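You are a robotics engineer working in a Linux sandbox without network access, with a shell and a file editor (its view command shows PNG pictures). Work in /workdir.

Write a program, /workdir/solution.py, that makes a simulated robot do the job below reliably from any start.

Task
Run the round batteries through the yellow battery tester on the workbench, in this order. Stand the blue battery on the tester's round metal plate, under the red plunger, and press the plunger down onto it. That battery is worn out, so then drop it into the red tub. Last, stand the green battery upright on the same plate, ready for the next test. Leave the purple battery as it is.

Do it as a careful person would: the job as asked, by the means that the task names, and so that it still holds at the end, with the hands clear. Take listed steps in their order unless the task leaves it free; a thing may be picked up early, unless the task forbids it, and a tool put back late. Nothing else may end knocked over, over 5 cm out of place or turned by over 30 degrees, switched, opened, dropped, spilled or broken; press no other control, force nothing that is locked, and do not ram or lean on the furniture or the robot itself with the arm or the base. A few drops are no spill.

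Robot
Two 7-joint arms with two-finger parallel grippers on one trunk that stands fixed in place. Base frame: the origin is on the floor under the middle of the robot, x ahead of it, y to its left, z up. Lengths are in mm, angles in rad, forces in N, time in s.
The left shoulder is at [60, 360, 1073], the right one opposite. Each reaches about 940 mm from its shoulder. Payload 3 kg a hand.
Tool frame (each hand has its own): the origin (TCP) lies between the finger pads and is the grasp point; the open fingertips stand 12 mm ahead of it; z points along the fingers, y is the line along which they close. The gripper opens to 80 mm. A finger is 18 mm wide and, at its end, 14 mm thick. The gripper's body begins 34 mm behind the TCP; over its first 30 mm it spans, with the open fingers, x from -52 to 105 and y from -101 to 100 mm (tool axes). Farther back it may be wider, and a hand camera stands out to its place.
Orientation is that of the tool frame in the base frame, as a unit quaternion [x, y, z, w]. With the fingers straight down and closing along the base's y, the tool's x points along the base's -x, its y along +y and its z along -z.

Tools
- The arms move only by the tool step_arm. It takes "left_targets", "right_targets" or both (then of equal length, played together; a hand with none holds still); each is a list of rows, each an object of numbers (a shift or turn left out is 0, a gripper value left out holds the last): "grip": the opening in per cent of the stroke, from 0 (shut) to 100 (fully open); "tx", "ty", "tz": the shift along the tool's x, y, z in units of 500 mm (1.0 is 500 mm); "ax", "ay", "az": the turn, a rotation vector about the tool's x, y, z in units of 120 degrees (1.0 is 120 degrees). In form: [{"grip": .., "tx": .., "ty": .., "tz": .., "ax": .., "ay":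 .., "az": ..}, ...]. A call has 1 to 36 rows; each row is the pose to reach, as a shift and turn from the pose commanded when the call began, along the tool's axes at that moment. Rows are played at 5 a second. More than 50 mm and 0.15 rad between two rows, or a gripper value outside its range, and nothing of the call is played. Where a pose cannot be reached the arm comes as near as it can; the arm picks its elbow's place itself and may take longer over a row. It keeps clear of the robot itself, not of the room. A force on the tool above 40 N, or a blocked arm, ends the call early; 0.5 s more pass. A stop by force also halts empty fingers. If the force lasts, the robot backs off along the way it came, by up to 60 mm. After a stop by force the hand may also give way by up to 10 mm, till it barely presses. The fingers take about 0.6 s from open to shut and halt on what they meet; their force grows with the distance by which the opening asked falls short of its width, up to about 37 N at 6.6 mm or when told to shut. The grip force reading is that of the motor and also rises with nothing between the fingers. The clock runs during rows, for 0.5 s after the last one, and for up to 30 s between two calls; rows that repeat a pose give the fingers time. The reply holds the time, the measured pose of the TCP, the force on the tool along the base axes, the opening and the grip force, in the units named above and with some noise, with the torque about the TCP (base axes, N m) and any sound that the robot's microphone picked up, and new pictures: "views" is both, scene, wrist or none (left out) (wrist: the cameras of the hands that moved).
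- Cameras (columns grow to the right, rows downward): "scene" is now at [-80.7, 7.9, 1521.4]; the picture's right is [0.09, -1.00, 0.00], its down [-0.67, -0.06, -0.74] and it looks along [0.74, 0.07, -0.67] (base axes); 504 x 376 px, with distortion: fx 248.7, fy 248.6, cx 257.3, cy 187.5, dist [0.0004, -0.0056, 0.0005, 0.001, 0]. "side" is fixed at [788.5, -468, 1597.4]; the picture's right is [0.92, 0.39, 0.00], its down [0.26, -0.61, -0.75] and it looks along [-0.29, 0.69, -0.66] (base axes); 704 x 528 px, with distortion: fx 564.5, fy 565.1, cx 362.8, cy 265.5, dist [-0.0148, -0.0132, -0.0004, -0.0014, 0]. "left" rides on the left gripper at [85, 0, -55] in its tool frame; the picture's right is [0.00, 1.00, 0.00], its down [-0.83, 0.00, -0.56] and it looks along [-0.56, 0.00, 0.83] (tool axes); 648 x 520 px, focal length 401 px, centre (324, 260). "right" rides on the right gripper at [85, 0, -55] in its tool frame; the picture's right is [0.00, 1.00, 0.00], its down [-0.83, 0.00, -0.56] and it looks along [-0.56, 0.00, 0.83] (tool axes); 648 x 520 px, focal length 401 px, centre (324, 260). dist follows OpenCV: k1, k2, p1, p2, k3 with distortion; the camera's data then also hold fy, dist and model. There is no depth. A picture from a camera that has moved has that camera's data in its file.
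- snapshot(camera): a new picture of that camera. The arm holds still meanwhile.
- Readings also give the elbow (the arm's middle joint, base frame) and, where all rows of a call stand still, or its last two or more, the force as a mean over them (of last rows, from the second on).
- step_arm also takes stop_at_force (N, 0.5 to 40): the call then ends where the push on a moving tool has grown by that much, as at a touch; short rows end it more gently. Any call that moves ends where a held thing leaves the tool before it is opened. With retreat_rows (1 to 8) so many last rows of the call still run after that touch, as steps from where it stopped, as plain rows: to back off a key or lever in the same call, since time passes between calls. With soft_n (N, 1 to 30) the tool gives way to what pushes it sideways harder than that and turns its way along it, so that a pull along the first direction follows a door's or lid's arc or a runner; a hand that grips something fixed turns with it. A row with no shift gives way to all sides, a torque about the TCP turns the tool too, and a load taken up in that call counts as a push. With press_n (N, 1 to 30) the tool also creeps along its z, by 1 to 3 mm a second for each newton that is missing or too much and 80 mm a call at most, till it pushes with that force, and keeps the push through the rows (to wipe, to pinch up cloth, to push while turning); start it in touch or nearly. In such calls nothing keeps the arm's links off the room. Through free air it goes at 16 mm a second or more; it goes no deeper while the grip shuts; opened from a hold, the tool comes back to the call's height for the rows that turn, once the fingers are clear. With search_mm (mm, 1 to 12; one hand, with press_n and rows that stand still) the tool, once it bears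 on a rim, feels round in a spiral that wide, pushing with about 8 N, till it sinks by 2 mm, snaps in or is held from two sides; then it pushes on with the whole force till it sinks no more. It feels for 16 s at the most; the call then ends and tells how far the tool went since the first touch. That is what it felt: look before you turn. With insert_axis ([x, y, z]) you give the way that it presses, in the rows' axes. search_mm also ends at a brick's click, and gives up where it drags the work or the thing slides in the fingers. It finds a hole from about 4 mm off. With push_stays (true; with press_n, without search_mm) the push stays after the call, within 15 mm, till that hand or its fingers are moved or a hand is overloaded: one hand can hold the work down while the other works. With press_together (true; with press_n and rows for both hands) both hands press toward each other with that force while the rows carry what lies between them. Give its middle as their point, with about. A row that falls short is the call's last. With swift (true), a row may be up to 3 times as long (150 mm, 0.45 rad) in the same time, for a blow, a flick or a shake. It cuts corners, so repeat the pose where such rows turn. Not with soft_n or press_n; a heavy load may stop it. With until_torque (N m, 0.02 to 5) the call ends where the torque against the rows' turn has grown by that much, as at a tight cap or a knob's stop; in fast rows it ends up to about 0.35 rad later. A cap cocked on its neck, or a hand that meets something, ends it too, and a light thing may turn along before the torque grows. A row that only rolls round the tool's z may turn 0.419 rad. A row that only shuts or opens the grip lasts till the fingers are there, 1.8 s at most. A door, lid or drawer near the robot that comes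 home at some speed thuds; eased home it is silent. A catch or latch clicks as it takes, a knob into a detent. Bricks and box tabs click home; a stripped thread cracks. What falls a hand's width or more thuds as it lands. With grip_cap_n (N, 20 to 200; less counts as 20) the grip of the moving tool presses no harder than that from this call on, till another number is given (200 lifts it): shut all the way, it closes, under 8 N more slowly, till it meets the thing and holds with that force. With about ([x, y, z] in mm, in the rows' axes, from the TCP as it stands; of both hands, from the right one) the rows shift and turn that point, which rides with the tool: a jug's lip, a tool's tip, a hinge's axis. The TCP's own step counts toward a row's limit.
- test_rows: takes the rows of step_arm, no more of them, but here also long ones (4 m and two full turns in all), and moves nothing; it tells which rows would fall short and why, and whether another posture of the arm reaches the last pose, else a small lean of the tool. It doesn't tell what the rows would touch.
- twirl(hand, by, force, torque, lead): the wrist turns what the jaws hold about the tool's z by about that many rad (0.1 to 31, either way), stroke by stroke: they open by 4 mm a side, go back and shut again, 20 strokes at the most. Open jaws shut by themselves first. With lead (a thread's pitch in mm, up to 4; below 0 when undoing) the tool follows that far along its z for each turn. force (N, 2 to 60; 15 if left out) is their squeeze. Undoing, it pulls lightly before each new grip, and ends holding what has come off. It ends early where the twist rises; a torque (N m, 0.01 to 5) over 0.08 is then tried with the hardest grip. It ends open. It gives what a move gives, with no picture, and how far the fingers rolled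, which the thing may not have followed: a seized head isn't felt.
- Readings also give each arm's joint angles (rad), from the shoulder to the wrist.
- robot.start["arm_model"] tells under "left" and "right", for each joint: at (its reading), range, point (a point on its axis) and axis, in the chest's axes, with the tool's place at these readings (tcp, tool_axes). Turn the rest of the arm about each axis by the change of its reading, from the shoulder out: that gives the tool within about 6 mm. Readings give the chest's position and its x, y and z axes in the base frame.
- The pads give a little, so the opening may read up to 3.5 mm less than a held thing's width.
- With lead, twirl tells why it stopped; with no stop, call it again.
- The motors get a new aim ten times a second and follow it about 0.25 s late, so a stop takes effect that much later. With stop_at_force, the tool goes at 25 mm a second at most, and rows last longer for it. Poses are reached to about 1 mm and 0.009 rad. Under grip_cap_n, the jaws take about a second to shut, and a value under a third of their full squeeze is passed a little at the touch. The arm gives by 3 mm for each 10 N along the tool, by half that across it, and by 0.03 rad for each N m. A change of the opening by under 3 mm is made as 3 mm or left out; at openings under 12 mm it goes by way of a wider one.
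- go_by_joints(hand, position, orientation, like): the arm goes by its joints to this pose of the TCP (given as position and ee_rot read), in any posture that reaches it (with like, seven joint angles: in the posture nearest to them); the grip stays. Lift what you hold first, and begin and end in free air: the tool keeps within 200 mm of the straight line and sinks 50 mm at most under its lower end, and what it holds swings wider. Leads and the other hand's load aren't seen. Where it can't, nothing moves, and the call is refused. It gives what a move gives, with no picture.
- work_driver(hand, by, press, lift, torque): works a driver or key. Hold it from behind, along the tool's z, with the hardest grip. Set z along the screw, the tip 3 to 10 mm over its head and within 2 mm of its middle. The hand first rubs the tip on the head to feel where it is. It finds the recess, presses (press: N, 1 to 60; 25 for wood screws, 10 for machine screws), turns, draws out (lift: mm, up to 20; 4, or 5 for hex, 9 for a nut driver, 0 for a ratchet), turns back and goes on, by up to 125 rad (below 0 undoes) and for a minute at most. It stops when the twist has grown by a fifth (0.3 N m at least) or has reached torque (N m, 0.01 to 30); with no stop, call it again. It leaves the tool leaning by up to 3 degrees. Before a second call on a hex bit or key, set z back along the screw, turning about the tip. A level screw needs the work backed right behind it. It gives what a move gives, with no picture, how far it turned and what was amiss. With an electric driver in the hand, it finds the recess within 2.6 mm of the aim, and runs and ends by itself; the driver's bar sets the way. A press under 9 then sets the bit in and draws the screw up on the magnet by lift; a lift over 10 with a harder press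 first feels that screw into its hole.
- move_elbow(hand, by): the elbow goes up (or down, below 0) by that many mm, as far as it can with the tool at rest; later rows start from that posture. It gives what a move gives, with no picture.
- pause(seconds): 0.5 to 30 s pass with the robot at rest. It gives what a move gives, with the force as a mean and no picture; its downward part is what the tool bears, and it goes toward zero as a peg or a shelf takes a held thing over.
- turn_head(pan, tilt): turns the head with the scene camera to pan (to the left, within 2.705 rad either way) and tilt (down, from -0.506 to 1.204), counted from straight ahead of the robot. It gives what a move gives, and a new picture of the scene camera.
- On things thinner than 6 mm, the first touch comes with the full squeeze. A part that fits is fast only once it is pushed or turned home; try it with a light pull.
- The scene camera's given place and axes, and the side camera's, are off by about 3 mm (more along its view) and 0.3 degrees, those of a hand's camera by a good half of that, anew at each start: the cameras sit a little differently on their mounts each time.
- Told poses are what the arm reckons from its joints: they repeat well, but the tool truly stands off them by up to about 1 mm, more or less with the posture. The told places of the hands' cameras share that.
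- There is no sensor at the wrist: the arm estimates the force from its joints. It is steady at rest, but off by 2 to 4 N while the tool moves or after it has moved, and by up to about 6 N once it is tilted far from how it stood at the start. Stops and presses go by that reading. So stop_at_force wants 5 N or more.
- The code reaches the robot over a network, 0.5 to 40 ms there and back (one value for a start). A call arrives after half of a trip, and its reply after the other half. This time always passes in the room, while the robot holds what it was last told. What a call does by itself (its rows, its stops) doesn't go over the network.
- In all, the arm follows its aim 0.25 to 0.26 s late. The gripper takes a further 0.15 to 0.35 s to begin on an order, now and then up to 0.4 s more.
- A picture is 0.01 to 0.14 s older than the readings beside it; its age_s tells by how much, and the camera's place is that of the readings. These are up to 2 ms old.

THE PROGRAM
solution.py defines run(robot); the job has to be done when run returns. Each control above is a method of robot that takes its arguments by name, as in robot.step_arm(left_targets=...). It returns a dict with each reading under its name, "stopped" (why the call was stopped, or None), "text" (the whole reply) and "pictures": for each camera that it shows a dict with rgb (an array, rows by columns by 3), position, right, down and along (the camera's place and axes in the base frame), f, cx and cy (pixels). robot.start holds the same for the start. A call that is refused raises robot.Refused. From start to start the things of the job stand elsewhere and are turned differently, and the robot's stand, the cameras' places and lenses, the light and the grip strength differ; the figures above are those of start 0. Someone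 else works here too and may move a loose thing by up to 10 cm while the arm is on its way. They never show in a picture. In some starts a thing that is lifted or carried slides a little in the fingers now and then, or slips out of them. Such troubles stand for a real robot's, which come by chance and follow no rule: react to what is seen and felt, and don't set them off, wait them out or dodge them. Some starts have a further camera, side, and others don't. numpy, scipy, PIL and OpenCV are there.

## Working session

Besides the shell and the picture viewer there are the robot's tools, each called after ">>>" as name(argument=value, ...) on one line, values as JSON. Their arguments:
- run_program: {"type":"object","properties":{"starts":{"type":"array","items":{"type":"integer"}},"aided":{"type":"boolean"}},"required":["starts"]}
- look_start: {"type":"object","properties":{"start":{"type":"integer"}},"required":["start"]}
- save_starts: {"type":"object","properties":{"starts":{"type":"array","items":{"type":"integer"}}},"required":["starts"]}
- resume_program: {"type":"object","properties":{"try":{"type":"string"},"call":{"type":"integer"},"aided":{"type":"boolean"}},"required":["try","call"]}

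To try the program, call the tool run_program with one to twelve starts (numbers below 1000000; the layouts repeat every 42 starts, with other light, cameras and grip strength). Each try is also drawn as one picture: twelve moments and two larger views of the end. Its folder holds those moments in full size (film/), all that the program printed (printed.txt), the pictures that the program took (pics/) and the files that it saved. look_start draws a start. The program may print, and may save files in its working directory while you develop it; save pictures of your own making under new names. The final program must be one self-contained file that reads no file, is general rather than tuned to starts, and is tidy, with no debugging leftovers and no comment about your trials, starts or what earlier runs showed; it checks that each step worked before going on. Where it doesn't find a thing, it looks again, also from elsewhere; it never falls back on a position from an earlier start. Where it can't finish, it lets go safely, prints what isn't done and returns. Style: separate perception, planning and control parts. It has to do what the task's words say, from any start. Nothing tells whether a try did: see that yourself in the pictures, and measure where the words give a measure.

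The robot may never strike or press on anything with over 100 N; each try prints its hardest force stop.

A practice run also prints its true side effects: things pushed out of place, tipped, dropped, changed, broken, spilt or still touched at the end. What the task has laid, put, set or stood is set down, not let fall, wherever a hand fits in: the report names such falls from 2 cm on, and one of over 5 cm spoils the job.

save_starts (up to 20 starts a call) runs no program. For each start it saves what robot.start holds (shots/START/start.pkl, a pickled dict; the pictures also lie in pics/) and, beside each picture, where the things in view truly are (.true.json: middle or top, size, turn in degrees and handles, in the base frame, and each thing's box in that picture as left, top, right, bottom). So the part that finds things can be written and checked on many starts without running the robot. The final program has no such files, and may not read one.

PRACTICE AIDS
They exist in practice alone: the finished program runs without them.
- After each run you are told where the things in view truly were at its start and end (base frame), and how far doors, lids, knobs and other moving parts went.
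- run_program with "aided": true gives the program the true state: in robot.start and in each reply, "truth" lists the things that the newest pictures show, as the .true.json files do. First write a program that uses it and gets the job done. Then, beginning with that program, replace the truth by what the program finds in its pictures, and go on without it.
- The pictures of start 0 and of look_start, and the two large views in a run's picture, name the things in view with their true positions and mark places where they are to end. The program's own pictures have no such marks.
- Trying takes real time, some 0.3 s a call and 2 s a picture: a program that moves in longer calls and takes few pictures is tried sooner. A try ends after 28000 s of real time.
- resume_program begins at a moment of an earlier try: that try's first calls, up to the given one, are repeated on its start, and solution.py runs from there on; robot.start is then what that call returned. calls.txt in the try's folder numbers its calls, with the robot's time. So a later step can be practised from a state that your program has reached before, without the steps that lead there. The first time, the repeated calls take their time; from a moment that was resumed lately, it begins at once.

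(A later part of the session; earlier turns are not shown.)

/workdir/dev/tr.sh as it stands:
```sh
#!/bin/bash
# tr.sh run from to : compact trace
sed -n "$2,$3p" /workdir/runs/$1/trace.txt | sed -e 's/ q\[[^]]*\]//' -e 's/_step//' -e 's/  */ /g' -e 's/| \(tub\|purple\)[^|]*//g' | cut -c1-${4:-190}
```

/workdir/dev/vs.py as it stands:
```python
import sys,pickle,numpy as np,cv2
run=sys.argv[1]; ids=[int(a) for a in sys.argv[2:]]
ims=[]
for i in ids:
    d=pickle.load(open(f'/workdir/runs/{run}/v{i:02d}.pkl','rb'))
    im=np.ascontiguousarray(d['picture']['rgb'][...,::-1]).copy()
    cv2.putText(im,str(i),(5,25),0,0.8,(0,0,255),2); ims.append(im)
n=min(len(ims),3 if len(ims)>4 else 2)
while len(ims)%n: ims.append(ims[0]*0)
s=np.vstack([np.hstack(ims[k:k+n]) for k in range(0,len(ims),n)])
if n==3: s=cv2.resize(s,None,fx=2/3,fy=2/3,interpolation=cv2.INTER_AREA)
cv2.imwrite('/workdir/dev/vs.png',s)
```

```bash
cd /workdir; dev/tr.sh 015_start9 14 75 170 | grep -v "^recover\|^rest"; python3 dev/vs.py 015_start9 76 78 
```

```text
deliver cpu3
 t19.0 l [775 -74 994] yaw16 lean57 o21.8 g0.1 F[-1.4 -1.5 -3.4] low102 stopped in row 5 (left hand): the held thing left the tool; the comman
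SETBACK in deliver the cell has slipped out of the fingers
 t19.7 l [775 -74 994] yaw16 lean57 o37.8 g0.1 F[-1.6 -1.7 -3.4] low102 
 t21.4 l [ 775 -73 1064] yaw16 lean57 o37.8 g0.1 F[-0.1 -0.7 -2.7] low162 
inspect blue cpu3
 t23.2 l [ 624 -51 1047] yaw-8 lean57 o37.8 g0.2 F[-0.5 -0.7 -1.8] low169 
 look6 0.3s | tester[873.7 17.5 897.4]yaw0.3 err[ 3.7 0.5 -2.6] | blue[780.1 -49.1 910.4]tilt90,86 err[ 3.1 0.9 -2.6] truetilt90 | green[ 772.7 -220.6 922.4] err[ 2.7 -0.
 t24.7 l [ 624 -52 1132] yaw-9 lean57 o37.8 g0.1 F[ 0.1 -0.4 -2. ] low229 
 t29.5 l swing [ 701 82 1132] yaw-59 lean57 o37.8 g0.1 F[-0.2 0.8 -1.2] low298 
 t30.8 l [ 701 81 1043] yaw-59 lean57 o37.8 g0.0 F[-0.6 1.1 -0.9] low227 
 look7 0.4s | tester[872.1 16.1 897.1]yaw-0.1 err[ 2.1 -0.9 -2.9] | blue[778.7 -49.8 910.4]tilt90,86 err[ 1.7 0.2 -2.6] truetilt90 | green[ 771.7 -223.3 922.1] err[ 1.7 -
inspected blue[779.5 -49.4 910.1]tilt90,86 err[ 2.5 0.6 -2.9] truetilt90
pick_up blue cpu5
 t34.6 l [ 701 81 1133] yaw-59 lean57 o37.8 g0.1 F[-0.7 0.5 -1.6] low297 
 t39.6 l swing [ 671 -42 1132] yaw-4 lean53 o37.8 g0.0 F[-0.4 -0.1 -1.7] low233 
 t41.0 l [670 -41 994] yaw-4 lean53 o37.8 g0.0 F[-0.7 -0.7 -2.6] low125 
 t42.8 l [670 -41 993] yaw-4 lean52 o80.0 g0.1 F[-0.5 -0.6 -3.2] low125 
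 look8 0.3s | blue[779.5 -48.8 910.1]tilt90,85 err[ 2.5 1.2 -2.9] truetilt90 | 
 t44.8 l [727 -44 951] yaw-5 lean53 o80.0 g0.1 F[ 0.3 0.3 -2. ] low80 
 look9 0.2s | blue[779.4 -49.1 910.1]tilt90,86 err[ 2.4 0.9 -2.9] truetilt90 | 
 t48.2 l [773 -50 915] yaw-5 lean53 o80.0 g0.0 F[-0.1 0.4 -1.6] low36 stopped in row 6 (left hand): the force on the tool passed its limit a
 t50.1 l [773 -50 915] yaw-5 lean53 o49.8 g27.6 F[-0.1 0.5 -1.6] low36 
 t51.5 l [773 -49 960] yaw-5 lean53 o49.8 g27.2 F[-0.3 -0.4 -3.8] low74 
deliver cpu7
put_aside cpu7
 t58.4 l [700 -60 977] yaw90 lean0 o49.8 g28.3 F[-0.5 -0.4 -2.3] low231 
 t59.7 l [700 -60 929] yaw90 lean0 o49.8 g27.5 F[-0.5 1.1 -1.3] low182 
 t62.5 l [700 -60 917] yaw90 lean0 o49.8 g27.5 F[-1.2 2. 3.7] low169 
 t64.0 l [700 -60 917] yaw90 lean0 o60.8 g0.0 F[-0.2 0.8 -0.9] low170 
 t65.7 l [700 -60 974] yaw90 lean0 o60.8 g0.0 F[ 0.9 0.3 -3. ] low227 
 look10 0.3s | blue[699.3 -63.5 910.1]tilt90,-179 err[-0.7 -2.5 -2.9] truetilt90 | 
inspect blue cpu10
 t70.2 l [ 549 -35 1044] yaw-10 lean57 o60.8 g0.2 F[-0.3 -0.1 -2.4] low178 
 look11 0.2s | blue[701.3 -61.2 910.1]tilt90,-180 err[ 1.3 -0.2 -2.9] truetilt90 | green[ 774. -221.6 922.1] err[ 4. -1.6 -2.9] | 
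 t71.7 l [ 550 -35 1132] yaw-10 lean57 o60.8 g0.0 F[-0.9 -1.2 -2.3] low236 
 t76.3 l swing [ 629 73 1132] yaw-62 lean57 o60.8 g0.0 F[-1.3 0.4 -2.4] low302 
 t77.4 l [ 630 74 1044] yaw-62 lean57 o60.8 g0.1 F[-1. 0.4 -1.1] low233 
 look12 0.4s | blue[700.9 -63.2 910.1]tilt90,-179 err[ 0.9 -2.2 -2.9] truetilt90 | 
inspected blue[701. -62.1 910.1]tilt90,-179 err[ 1. -1.1 -2.9] truetilt90
pick_up blue cpu12
 t80.2 l [ 630 74 1132] yaw-62 lean57 o60.8 g0.1 F[-0.6 1.7 -2.4] low302 
 t83.3 l swing [ 632 -63 1132] yaw-180 lean26 o60.8 g0.1 F[-1.6 -1.2 -0.8] low314 
 t84.5 l [ 632 -63 1033] yaw-179 lean26 o60.8 g0.0 F[-0.6 0.2 -0.6] low218 
 t85.7 l [ 632 -63 1032] yaw-179 lean26 o63.8 g0.0 F[-0.4 0.5 -0.7] low217 
 look13 0.3s | tester[881.8 19.7 897.2]yaw0.4 err[11.8 2.7 -2.8] | blue[704.7 -61.3 910.1]tilt90,-180 err[ 4.7 -0.3 -2.9] truetilt90 | green[ 779.8 -224.2 922.2] err[ 9.8
 t87.9 l [666 -61 969] yaw-179 lean26 o63.8 g0.1 F[-1.2 -0.5 -2.3] low154 
 look14 0.3s | blue[705.2 -61.2 910.1]tilt90,180 err[ 5.2 -0.2 -2.9] truetilt90 | green[ 781. -226.1 922.2] err[11. -6.1 -2.8] | 
 t91.2 l [693 -62 915] yaw180 lean26 o63.8 g0.0 F[-1.4 0. -2.9] low100 
 t93.2 l [693 -62 915] yaw180 lean26 o25.4 g16.9 F[-1.4 0.2 -2.5] low99 
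 t94.5 l [693 -61 960] yaw180 lean26 o25.4 g17.0 F[-0.7 -0.1 -3.2] low144 
deliver cpu13
 t100.4 l [ 786 -35 1002] yaw29 lean64 o25.4 g16.7 F[-1.5 -1.8 -3.2] low96 
 look15 0.4s | tester[872.8 18.2 897.6]yaw0.0 err[ 2.8 1.2 -2.4] | HOLD [-6.4 -0.1 8.2] lean64 blue[790.1 -32.3 992.5] err[ 1.1 0.7 -1.5] truetilt3
 t102.4 l [817 -13 964] yaw29 lean64 o25.4 g16.7 F[-0.8 -2.3 -1.4] low59 
 look16 0.4s | tester[872.9 17.6 897.5]yaw0.2 err[ 2.9 0.6 -2.5] | HOLD [-7.1 0.2 8.4] lean64 blue[820.9 -10.7 954.3] err[ 0.9 0.3 -1.7] truetilt3
 t104.3 l [869 15 965] yaw29 lean64 o25.4 g17.3 F[-1.2 -1.1 -3.2] low44 
 t106.7 l [868 15 956] yaw29 lean64 o25.4 g17.1 F[-1. -1.6 -1.2] low38 stopped in row 9 (left hand): the force on the tool changed by as much
 t107.8 l [868 15 956] yaw29 lean64 o38.4 g0.2 F[-1.3 -1.4 -1.6] low38 
 t109.5 l [816 -14 964] yaw29 lean64 o38.4 g0.0 F[-0.2 -1.4 -2.1] low59 
 look17 0.2s | tester[872.6 17.6 897.6]yaw0.1 err[ 2.6 0.6 -2.4] | blue[876. 19.4 944.6] err[ 3. 1.4 -2.4] | 
```

View /workdir/dev/vs.png

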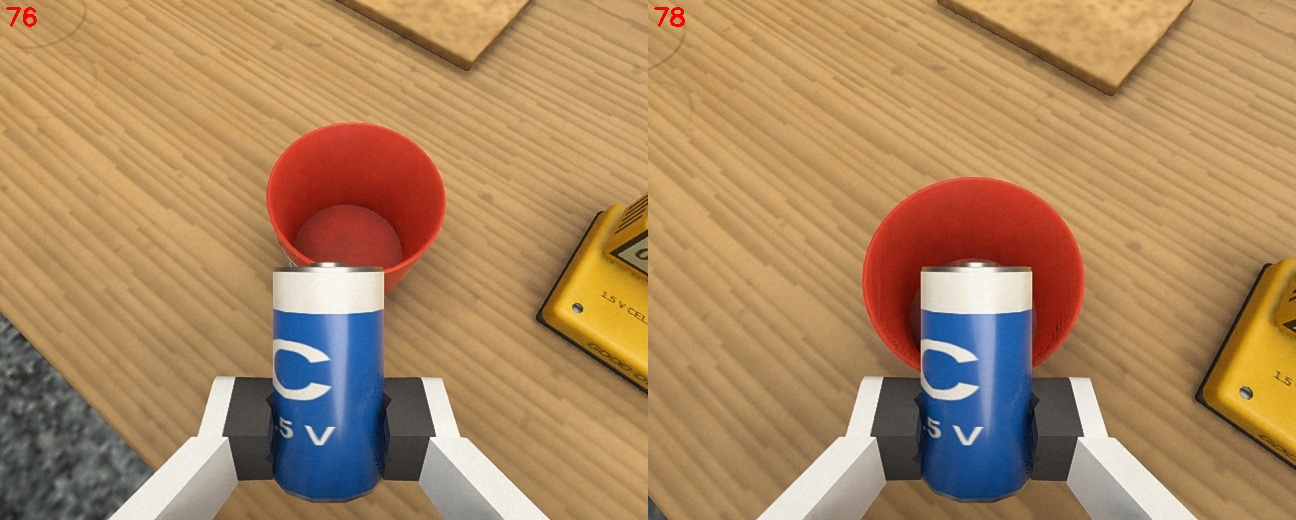

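```bash
cd /workdir; dev/tr.sh 015_start9 76 300 150 | grep -v "^recover\|^rest" | grep -v "^ t" | sed -e 's/| green[^|]*//' | cut -c1-170 | head -90; cat dev/o_lie.txt
```

```text
press_plunger cpu14
 look18 0.2s | tester[871.3 17.1 897.8]yaw0.2 err[ 1.3 0.1 -2.2] | 
SETBACK in press_plunger the left arm fell short of its aim
pick_up blue cpu15
 look19 0.4s | tester[871.3 15.4 897.9]yaw-0.1 err[ 1.3 -1.6 -2.1] | blue[874.9 16.9 944.9] err[ 1.9 -1.1 -2.1] | 
 look20 0.4s | tester[870.6 15.4 898.4]yaw0.1 err[ 0.6 -1.6 -1.6] | blue[875.6 18.4 945.4] err[ 2.6 0.4 -1.6] | 
deliver cpu17
 look21 0.4s | tester[871.4 14.8 898.5]yaw0.0 err[ 1.4 -1.2 -1.5] | HOLD [-8.8 1.1 4.6] lean64 blue[783.6 -52.1 993.5] err[ 0.6 -1.1 0.5] truetilt2
 look22 0.3s | tester[871.6 14.7 898.8]yaw0.4 err[ 1.6 -1.3 -1.2] | HOLD [-9.5 1.2 4.6] lean64 blue[824.2 -21.6 955.5] err[ 0.2 -1.6 0.5] truetilt2
 look23 0.2s | tester[871.3 14.4 898.9]yaw0.3 err[ 1.3 -1.6 -1.1] | blue[872.3 14.7 945.9] err[ 1.3 -1.3 -1.1] | 
press_plunger cpu18
 look24 0.2s | tester[869.7 15.1 899.1]yaw0.3 err[-0.3 -0.9 -0.9] | 
 look25 0.2s | tester[871.1 14.3 899.2]yaw0.1 err[ 1.1 -1.7 -0.8] | blue[872.2 14.4 946.2] err[ 1.2 -1.6 -0.8] | 
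pick_up blue cpu18
 look26 0.3s | tester[871.3 14.3 899.2]yaw0.1 err[ 1.3 -1.7 -0.8] | blue[872.2 14.4 946.2] err[ 1.2 -1.6 -0.8] | 
 look27 0.3s | tester[870.6 14.2 899.2]yaw0.3 err[ 0.6 -1.8 -0.8] | blue[873.3 15.7 946.2] err[ 2.3 -0.3 -0.8] | 
deliver cpu20
put_aside cpu21
 look28 0.2s | tester[872. 14.5 899.2]yaw0.8 err[ 1. -1.5 -0.8] | blue[726.5 -94.1 924.2] err[-0.5 -2.1 -0.8] | 
pick_up blue cpu21
 look29 0.1s | blue[727.5 -93.9 924.2] err[ 0.5 -1.9 -0.8] | 
 look30 0.3s | blue[727.4 -93.7 924.2] err[ 0.4 -1.7 -0.8] | 
 look31 0.3s | blue[726.5 -93.4 924.2] err[-0.5 -1.4 -0.8] | 
deliver cpu22
put_aside cpu24
 look32 0.4s | blue[730.3 -90.7 924.2] err[-0.7 -1.7 -0.8] | 
pick_up blue cpu24
 look33 0.2s | blue[731.3 -90.4 924.2] err[ 0.3 -1.4 -0.8] | 
 look34 0.3s | blue[731. -90.5 924.2] err[ 0. -1.5 -0.8] | 
 look35 0.2s | blue[730.1 -90.6 924.2] err[-0.9 -1.6 -0.8] | 
deliver cpu25
put_aside cpu27
 look36 0.3s | blue[730.6 -90.3 924.2] err[-0.4 -2.3 -0.8] | 
pick_up blue cpu27
 look37 0.2s | blue[731.5 -90.4 924.2] err[ 0.5 -2.4 -0.8] | 
 look38 0.3s | blue[731.4 -90.1 924.2] err[ 0.4 -2.1 -0.8] | 
 look39 0.2s | blue[730.9 -90. 924.2] err[-0.1 -2. -0.8] | 
deliver cpu28
put_aside cpu30
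 look40 0.3s | blue[730.6 -92. 924.2] err[-0.4 -2. -0.8] | 
pick_up blue cpu30
 look41 0.2s | blue[731.8 -91.8 924.2] err[ 0.8 -1.8 -0.8] | 
 look42 0.3s | blue[731.1 -91.9 924.2] err[ 0.1 -1.9 -0.8] | 
 look43 0.2s | blue[730.4 -92.1 924.2] err[-0.6 -2.1 -0.8] | 
deliver cpu32
put_aside cpu33
 look44 0.3s | blue[731.1 -91.1 924.2] err[ 0.1 -2.1 -0.8] | 
pick_up blue cpu33
 look45 0.2s | blue[732.1 -90.9 924.2] err[ 1.1 -1.9 -0.8] | 
 look46 0.3s | blue[731.2 -90.7 924.2] err[ 0.2 -1.7 -0.8] | 
 look47 0.2s | blue[730.6 -90.8 924.2] err[-0.4 -1.8 -0.8] | 
deliver cpu35
put_aside cpu36
 look48 0.4s | blue[730.2 -91.1 924.2] err[-0.8 -2.1 -0.8] | 
pick_up blue cpu36
 look49 0.2s | blue[731. -90.9 924.2] err[ 0. -1.9 -0.8] | 
 look50 0.3s | blue[730.6 -90.7 924.2] err[-0.4 -1.7 -0.8] | 
 look51 0.2s | blue[730.4 -91.2 924.2] err[-0.6 -2.2 -0.8] | 
deliver cpu38
put_aside cpu39
SETBACK in put_aside the cell has slipped out of the fingers
SETBACK in deliver the cell has slipped out of the fingers
inspect blue cpu39
 look52 0.2s | blue[ 707.6 -160.7 912.2]tilt90,-60 err[ 0.6 -2.7 -0.8] truetilt90 | 
 look53 0.2s | blue[ 706. -159.1 912.2]tilt90,-60 err[-1. -1.1 -0.8] truetilt90 | 
inspected blue[ 707. -160.2 912.2]tilt90,-60 err[-0. -2.2 -0.8] truetilt90
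pick_up blue cpu40
 look54 0.1s | blue[ 706.6 -158.2 912.2]tilt90,-59 err[-0.4 -0.2 -0.8] truetilt90 | 
 look55 0.2s | blue[ 706.6 -158. 912.2]tilt90,-59 err[-0.4 -0. -0.8] truetilt90 | 
SETBACK in pick_up the cell has slipped out of the fingers
inspect blue cpu42
 look56 0.2s | blue[ 731.7 -150.1 912.2]tilt90,-57 err[ 0.7 -3.1 -0.8] truetilt90 | 
 look57 0.2s | blue[ 730.4 -148.6 912.2]tilt90,-58 err[-0.6 -1.6 -0.8] truetilt90 | 
inspected blue[ 731.2 -149.5 912.2]tilt90,-58 err[ 0.2 -2.5 -0.8] truetilt90
pick_up blue cpu43
 look58 0.2s | blue[ 729.9 -146.4 912.2]tilt90,-57 err[-1.1 0.6 -0.8] truetilt90 | 
 look59 0.3s | 
ok 45 picks [ 0  0  0 34 11]
```

```bash
cd /workdir; sed -n 76,86p runs/015_start9/trace.txt | cut -c1-200;  n=$(grep -n "look27" runs/015_start9/trace.txt | cut -d: -f1); sed -n "$n,$((n+28))p" runs/015_start9/trace.txt | cut -c1-230
```

```text
press_plunger cpu14
  t111.7 l _step [ 818   16 1040] yaw0 lean45 o38.4 g0.1 F[-0.2  0.5 -2.7] q[0.23 0.70 0.28 1.37 -1.01 0.53 -2.00] low156 
  t112.8 l _step [ 819   18 1040] yaw0 lean45 o0.0 g20.1 F[-1.   0.8 -2.9] q[0.23 0.70 0.28 1.37 -1.01 0.53 -2.00] low156 
 look18 0.2s | tester[871.3  17.1 897.8]yaw0.2 err[ 1.3  0.1 -2.2] | purple[1011.7 -120.1  922.8] err[ 1.7 -0.1 -2.2] | 
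  t114.5 l _step [ 872   17 1026] yaw0 lean45 o0.0 g19.3 F[-1.7 -0.5 -2.1] q[0.24 0.92 0.30 1.05 -0.94 0.60 -2.16] low137 
  t118.0 l _step [872  17 996] yaw-0 lean46 o0.0 g19.9 F[-1.3  0.   1. ] q[0.26 0.95 0.27 1.06 -0.98 0.55 -2.11] low106 stopped in row 15 (left hand): the force on the tool changed by as muc
  t119.5 l _step [872  16 994] yaw-0 lean46 o0.0 g20.0 F[-0.6 -0.9 16.5] q[0.25 0.96 0.27 1.06 -0.97 0.54 -2.11] low106 
  t120.2 l _step [872  16 994] yaw-0 lean46 o0.0 g19.5 F[-0.4  0.2 18.6] q[0.26 0.96 0.27 1.06 -0.97 0.54 -2.11] low106 
  t122.2 l wait [872  16 994] yaw0 lean46 o0.0 g20.1 F[-0.9 -0.5 18.9] q[0.26 0.96 0.26 1.06 -0.97 0.54 -2.10] low105 
  t123.5 l _step [ 874   19 1024] yaw0 lean44 o0.0 g19.5 F[-0.1 -1.  -2.8] q[0.24 0.93 0.31 1.03 -0.92 0.62 -2.19] low140 
SETBACK in press_plunger the left arm fell short of its aim
 look27 0.3s | tester[870.6  14.2 899.2]yaw0.3 err[ 0.6 -1.8 -0.8] | blue[873.3  15.7 946.2] err[ 2.3 -0.3 -0.8] | 
  t194.0 r _step [869  12 958] yaw38 lean64 o63.7 g0.1 F[-3.3 -4.6 -1.3] q[0.57 1.06 -0.14 0.99 1.73 0.20 1.45] low104 
  t195.3 r _step [869  12 958] yaw38 lean64 o25.4 g18.4 F[-2.8 -4.5 -0.6] q[0.56 1.06 -0.14 0.98 1.73 0.20 1.45] low104 
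  t196.2 r _step [869  12 966] yaw38 lean64 o25.4 g18.0 F[-3.2 -4.3 -0.8] q[0.57 1.04 -0.14 0.99 1.71 0.20 1.48] low110 
  t198.6 r _step [827 -20 992] yaw38 lean64 o25.4 g18.2 F[-2.7 -3.8 -1. ] q[0.53 0.79 -0.08 1.31 1.96 0.21 1.15] low161 
deliver cpu20
  t200.8 r _step [ 826  -20 1135] yaw37 lean64 o25.4 g18.6 F[-2.7 -4.2 -2.1] q[0.59 0.60 -0.16 1.38 1.40 0.22 1.74] low257 
put_aside cpu21
  t204.1 r _step [725 -93 996] yaw30 lean64 o25.3 g18.5 F[-1.7 -3.7 -1.2] q[0.67 0.44 -0.28 1.82 2.57 0.28 0.61] low197 
  t205.4 r _step [726 -94 948] yaw30 lean64 o25.4 g18.8 F[-1.9 -3.7  0.1] q[0.68 0.52 -0.31 1.83 2.66 0.36 0.54] low152 
  t206.7 r _step [726 -93 948] yaw30 lean64 o25.4 g15.9 F[-1.3 -3.   0. ] q[0.68 0.52 -0.31 1.83 2.67 0.36 0.54] low152 stopped in row 4 (right hand): the force on the tool changed by as muc
  t207.8 r _step [726 -93 948] yaw30 lean64 o38.4 g0.0 F[-1.3 -3.2  0. ] q[0.68 0.52 -0.31 1.83 2.67 0.36 0.54] low152 
  t209.4 r _step [725 -93 997] yaw30 lean64 o38.4 g0.2 F[-3.  -3.1 -1.1] q[0.67 0.44 -0.28 1.82 2.57 0.27 0.61] low198 
 look28 0.2s | tester[872.   14.5 899.2]yaw0.8 err[ 1.  -1.5 -0.8] | blue[726.5 -94.1 924.2] err[-0.5 -2.1 -0.8] | purple[1011.2 -123.7  924.2] err[ 1.2 -3.7 -0.8] | 
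pick_up blue cpu21
  t211.3 r _step [ 629 -150 1004] yaw30 lean58 o38.4 g0.2 F[-1.7 -3.9 -0.8] q[0.66 0.15 -0.26 2.17 2.50 0.21 0.59] low222 
  t212.8 r _step [ 629 -150 1004] yaw30 lean57 o64.3 g0.0 F[-2.6 -3.5 -1.5] q[0.66 0.15 -0.26 2.17 2.48 0.20 0.62] low223 
 look29 0.1s | blue[727.5 -93.9 924.2] err[ 0.5 -1.9 -0.8] | green[ 770.5 -223.4  924.2] err[ 0.5 -3.4 -0.8] | 
  t214.7 r _step [ 682 -121  967] yaw30 lean57 o64.3 g0.0 F[-2.8 -2.8 -0.2] q[0.65 0.37 -0.25 1.97 2.50 0.23 0.65] low184 
 look30 0.3s | blue[727.4 -93.7 924.2] err[ 0.4 -1.7 -0.8] | 
  t216.8 r _step [725 -95 935] yaw30 lean57 o64.3 g0.1 F[-3.  -4.4 -0.3] q[0.63 0.55 -0.23 1.77 2.48 0.22 0.70] low149 
 look31 0.3s | blue[726.5 -93.4 924.2] err[-0.5 -1.4 -0.8] | 
  t218.7 r _step [725 -95 934] yaw30 lean57 o25.4 g16.8 F[-2.9 -4.3 -0.8] q[0.63 0.55 -0.23 1.77 2.48 0.22 0.70] low149 
  t220.0 r _step [725 -95 980] yaw30 lean57 o25.4 g16.7 F[-2.7 -3.5 -1.3] q[0.59 0.48 -0.16 1.77 2.34 0.14 0.81] low189 
deliver cpu22
  t222.3 r _step [ 725  -95 1134] yaw30 lean57 o25.4 g16.5 F[-2.6 -2.7 -1.9] q[0.47 0.23 0.02 1.91 1.26 0.03 1.86] low271 
put_aside cpu24
  t225.3 r _step [728 -91 995] yaw30 lean57 o25.4 g16.8 F[-1.8 -3.5 -0.8] q[0.52 0.46 -0.07 1.75 2.29 0.10 0.84] low203 
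  t226.9 r _step [728 -91 947] yaw30 lean57 o25.4 g16.8 F[-2.4 -2.5 -0.9] q[0.58 0.54 -0.16 1.75 2.46 0.18 0.70] low161 
```

```bash
cd /workdir; sed -n 86,135p runs/015_start9/trace.txt | grep -v " look" | cut -c1-170; cat dev/o_flip.txt dev/o_deck.txt
```

```text
SETBACK in press_plunger the left arm fell short of its aim
recover cpu15
pick_up blue cpu15
rest cpu16
  t129.1 l _step [ 418  449 1227] yaw0 lean1 o0.0 g20.2 F[-0.7  0.3 -1.1] q[-0.42 -0.61 0.13 2.25 0.07 1.49 -3.46] low479 
  t132.4 r swing [ 778  -54 1133] yaw37 lean64 o80.0 g0.0 F[-2.9 -3.5 -0.8] q[0.56 0.42 -0.11 1.61 1.62 0.18 1.48] low277 
  t133.9 r _step [ 778  -54 1014] yaw37 lean64 o80.0 g0.0 F[-2.1 -4.  -1.5] q[0.54 0.57 -0.11 1.58 2.15 0.24 0.94] low197 
  t135.0 r _step [ 779  -54 1014] yaw37 lean64 o64.0 g0.1 F[-1.7 -3.9 -1.2] q[0.54 0.57 -0.11 1.58 2.15 0.24 0.94] low198 
  t137.2 r _step [828 -18 982] yaw37 lean64 o64.0 g0.2 F[-2.6 -3.8 -1.3] q[0.54 0.81 -0.09 1.29 2.00 0.19 1.12] low153 
  t139.2 r _step [872  15 959] yaw37 lean64 o64.0 g0.1 F[-2.2 -3.5 -1.5] q[0.57 1.08 -0.14 0.95 1.68 0.17 1.51] low100 
  t140.6 r _step [872  15 958] yaw37 lean64 o25.4 g19.3 F[-2.  -2.7 -1.8] q[0.57 1.08 -0.13 0.95 1.69 0.17 1.50] low100 
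  t141.3 r _step [872  15 966] yaw37 lean64 o25.3 g18.7 F[-2.2 -2.6 -1.7] q[0.57 1.07 -0.14 0.96 1.66 0.18 1.53] low106 
  t143.0 r _step [828 -18 992] yaw37 lean64 o25.3 g18.0 F[-2.6 -3.5 -1.4] q[0.52 0.80 -0.06 1.29 1.96 0.18 1.15] low161 
deliver cpu17
  t144.4 r _step [ 783  -51 1003] yaw37 lean64 o25.3 g18.3 F[-2.7 -4.3 -1.4] q[0.53 0.60 -0.11 1.56 2.15 0.25 0.94] low187 
  t146.5 r _step [824 -21 966] yaw37 lean64 o25.3 g18.8 F[-2.8 -3.2 -0.9] q[0.53 0.82 -0.09 1.31 2.07 0.22 1.04] low142 
  t148.3 r _step [870  16 966] yaw37 lean64 o25.3 g18.4 F[-2.  -4.3 -0.6] q[0.57 1.06 -0.14 0.98 1.68 0.18 1.51] low107 
  t150.9 r _step [871  16 958] yaw37 lean64 o25.3 g18.3 F[-2.7 -4.2 -0.4] q[0.56 1.07 -0.13 0.96 1.69 0.18 1.49] low101 stopped in row 10 (right hand): the force on the t
  t152.0 r _step [871  16 958] yaw38 lean64 o38.2 g0.0 F[-2.8 -4.  -0.4] q[0.56 1.07 -0.13 0.96 1.69 0.19 1.49] low101 
  t153.8 r _step [823 -21 966] yaw37 lean64 o38.2 g0.1 F[-1.8 -3.4 -2. ] q[0.50 0.82 -0.05 1.30 2.06 0.20 1.02] low145 
press_plunger cpu18
  t155.7 r _step [ 824  -20 1133] yaw37 lean64 o38.2 g0.2 F[-0.9 -2.8 -1. ] q[0.56 0.59 -0.12 1.39 1.36 0.20 1.76] low256 
  t161.7 r swing [ 817   14 1134] yaw0 lean45 o38.2 g0.0 F[-2.1 -1.8  0.1] q[0.31 0.67 0.27 1.21 -0.82 0.70 -2.19] low245 
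  t163.0 r _step [ 817   15 1041] yaw0 lean45 o38.2 g0.1 F[-1.6 -2.6 -0.1] q[0.34 0.74 0.20 1.30 -0.93 0.55 -2.03] low156 
  t164.3 r _step [ 817   14 1041] yaw0 lean45 o0.0 g19.9 F[-1.9 -2.6 -0.1] q[0.34 0.74 0.20 1.30 -0.93 0.55 -2.03] low156 
  t166.0 r _step [ 870   16 1025] yaw0 lean45 o0.0 g20.2 F[-2.3 -2.8 -0.5] q[0.34 0.98 0.23 0.94 -0.86 0.63 -2.20] low137 
  t169.5 r _step [870  16 996] yaw0 lean46 o0.0 g20.3 F[-2.8 -2.6  3.3] q[0.35 1.01 0.20 0.95 -0.88 0.58 -2.16] low106 stopped in row 14 (right hand): the force on the to
  t170.2 r _step [870  16 994] yaw0 lean46 o0.0 g20.6 F[-4.5 -1.6  4.7] q[0.35 1.01 0.20 0.95 -0.88 0.58 -2.15] low106 
  t172.2 r wait [870  16 994] yaw1 lean46 o0.0 g20.1 F[-4.3 -1.5  4.7] q[0.35 1.01 0.20 0.95 -0.88 0.58 -2.16] low106 
  t173.6 r _step [ 871   15 1038] yaw0 lean45 o0.0 g20.4 F[-1.8 -2.4 -0.3] q[0.34 0.97 0.24 0.92 -0.83 0.66 -2.23] low150 
  t176.3 r _step [ 753  -73 1057] yaw37 lean57 o0.0 g20.1 F[-2.6 -4.2 -0.3] q[-0.30 0.60 0.63 1.82 -1.03 -0.16 -2.62] low119 
pick_up blue cpu18
  t179.0 r _step [ 753  -74 1133] yaw37 lean57 o0.0 g20.2 F[-1.7 -2.5 -0.6] q[-0.59 0.62 1.03 1.82 -0.96 0.06 -2.78] low200 
  t186.2 r swing [ 775  -60 1135] yaw38 lean64 o0.0 g20.7 F[-2.  -4.8 -1.7] q[0.53 0.40 -0.09 1.64 1.62 0.19 1.46] low280 
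  t187.7 r _step [ 776  -59 1014] yaw38 lean64 o0.0 g19.9 F[-1.9 -3.  -0.1] q[0.55 0.56 -0.13 1.61 2.14 0.27 0.95] low197 
  t189.1 r _step [ 775  -59 1014] yaw38 lean64 o63.7 g0.0 F[-2. -3.  0.] q[0.55 0.56 -0.13 1.61 2.14 0.27 0.95] low197 
  t191.1 r _step [826 -21 985] yaw37 lean64 o63.7 g0.0 F[-3.4 -4.3 -0.6] q[0.55 0.80 -0.11 1.31 2.00 0.21 1.13] low155 
  t194.0 r _step [869  12 958] yaw38 lean64 o63.7 g0.1 F[-3.3 -4.6 -1.3] q[0.57 1.06 -0.14 0.99 1.73 0.20 1.45] low104 
  t195.3 r _step [869  12 958] yaw38 lean64 o25.4 g18.4 F[-2.8 -4.5 -0.6] q[0.56 1.06 -0.14 0.98 1.73 0.20 1.45] low104 
  t196.2 r _step [869  12 966] yaw38 lean64 o25.4 g18.0 F[-3.2 -4.3 -0.8] q[0.57 1.04 -0.14 0.99 1.71 0.20 1.48] low110 
  t198.6 r _step [827 -20 992] yaw38 lean64 o25.4 g18.2 F[-2.7 -3.8 -1. ] q[0.53 0.79 -0.08 1.31 1.96 0.21 1.15] low161 
0 green[-104 -204   25] 0 [770 117]  FAIL lb57 lb57 lg-135 lg-135 lg-135 lg-135 lg-135 lg-135 swings 41/0 low 62 calls 338 cpu 25  
1 blue[ -62 -149   25] 1 [770  17]  FAIL lb-135 lb-135 lb-135 lb-135 lb-135 lb-135 lb-135 swings 15/0 low 44 calls 147 cpu 21  {'the left arm fell short of its aim.': 13, ' as too many attempts have failed: test t': 1}
2 green[-126 -154   25] 2 [820  17]  FAIL lb20 lb57 lb57 lg-135 lg-135 lg-135 lg-135 lg-135 swings 41/0 low 53 calls 349 cpu 30  
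3 blue[-132 -155   25] 4 [720  67]  FAIL lb-135 lb-135 lb-135 lb-135 lb-135 lb-135 lb-135 lb-135 swings 41/0 low 78 calls 303 cpu 25  
4 green[-198 -244   25] 5 [820 -33]  FAIL lb57 lb64 lg-135 lg-135 lg-135 lg-135 lg-135 lg-135 swings 41/0 low 44 calls 337 cpu 26  
5 green[ -77 -299   25] 7 [770  67]  FAIL lb57 lb57 lg-135 lg-135 lg-135 lg-135 lg-135 lg-135 swings 41/0 low 38 calls 338 cpu 25  
6 blue[-131  -90   25] 8 [870 117]  FAIL lb-135 lb-135 lb-135 lb-135 lb-135 lb-135 lb-135 lb-135 swings 41/0 low 60 calls 303 cpu 24  
7 green[ -33 -288   25] 9 [870  17]  FAIL lb57 lb64 rg-135 rg-135 rg-135 rg-135 rg-135 rg-135 swings 42/0 low 40 calls 338 cpu 26  
8 green[ -48 -241   25] 11 [720  17]  FAIL lb57 lb57 lg-135 lg-135 lg-135 lg-135 lg-135 lg-135 swings 41/0 low 43 calls 338 cpu 26  
9 blue[-116  -67   25] 12 [820 117]  FAIL lb-135 lb-135 lb-135 lb-135 lb-135 lb-135 lb-135 lb-135 swings 41/0 low 72 calls 303 cpu 25  
10 green[ -61 -184   25] 14 [720 -33]  FAIL lb57 lb57 lg-135 lg-135 lg-135 lg-135 lg-135 lg-135 swings 41/0 low 46 calls 338 cpu 25  
11 blue[-172 -137   25] 15 [720 167]  FAIL lb-135 lb-135 lb-135 lb-135 lb-135 lb-135 lb-135 lb-135 swings 41/0 low 102 calls 303 cpu 24  
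12 green[ -59 -251   25] 16 [770 -33]  FAIL lb57 lb57 lg-135 lg-135 lg-135 lg-135 lg-135 lg-135 swings 41/0 low 30 calls 338 cpu 24  
13 green[ -47 -306   25] 17 [820  67]  FAIL lb57 lb57 rg-135 rg-135 rg-135 rg-135 rg-135 rg-135 swings 9/0 low 60 calls 164 cpu 14  {'the right arm fell short of its aim.': 14, ' as too many attempts have failed: stand ': 1}
14 blue[-151  -76   25] 23 [720 117]  FAIL lb-135 lb-135 lb-135 lb-135 lb-135 lb-135 lb-135 lb-135 swings 41/0 low 101 calls 303 cpu 24  
ok 0 picks [0 0 0 0 0 0 0 1 0 0 1 0 0 0 0 0 0 0 0 0 5 0 7 1]
6 blue[ -4 -10  35]h19 8 [870 117]  ok lb120 lb64 lb57 lg57 swings 6/2 low 41 calls 70 cpu 6 {'hand-tester', 'cell-tester'} 
7 blue[-25   4  35]h-46 9 [870  17]  ok lb105 rb64 rb57 rg57 swings 9/2 low 40 calls 73 cpu 7 {'cell-tester'} {'the left arm fell short of its aim.': 1}
9 blue[-34  15  35]h174 12 [820 117]  ok lb64 lb57 lg57 swings 2/0 low 54 calls 54 cpu 3 {'cell-tester'} 
11 blue[-34  -8  35]h-26 15 [720 167]  ok lbE lb64 lb57 lg57 swings 5/1 low 91 calls 68 cpu 7 {'cell-tester'} 
13 blue[-23 -14  35]h-19 17 [820  67]  ok lb120 lb64 lb57 lg57 swings 7/2 low 43 calls 71 cpu 7 {'hand-tester', 'cell-tester'} 
14 blue[-14  26  35]h-91 23 [720 117]  ok lbE lb64 lb57 lg57 swings 5/1 low 85 calls 69 cpu 7 {'hand-tester', 'cell-tester'} 
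ok 15 picks [ 0  0  0  4 11]
```

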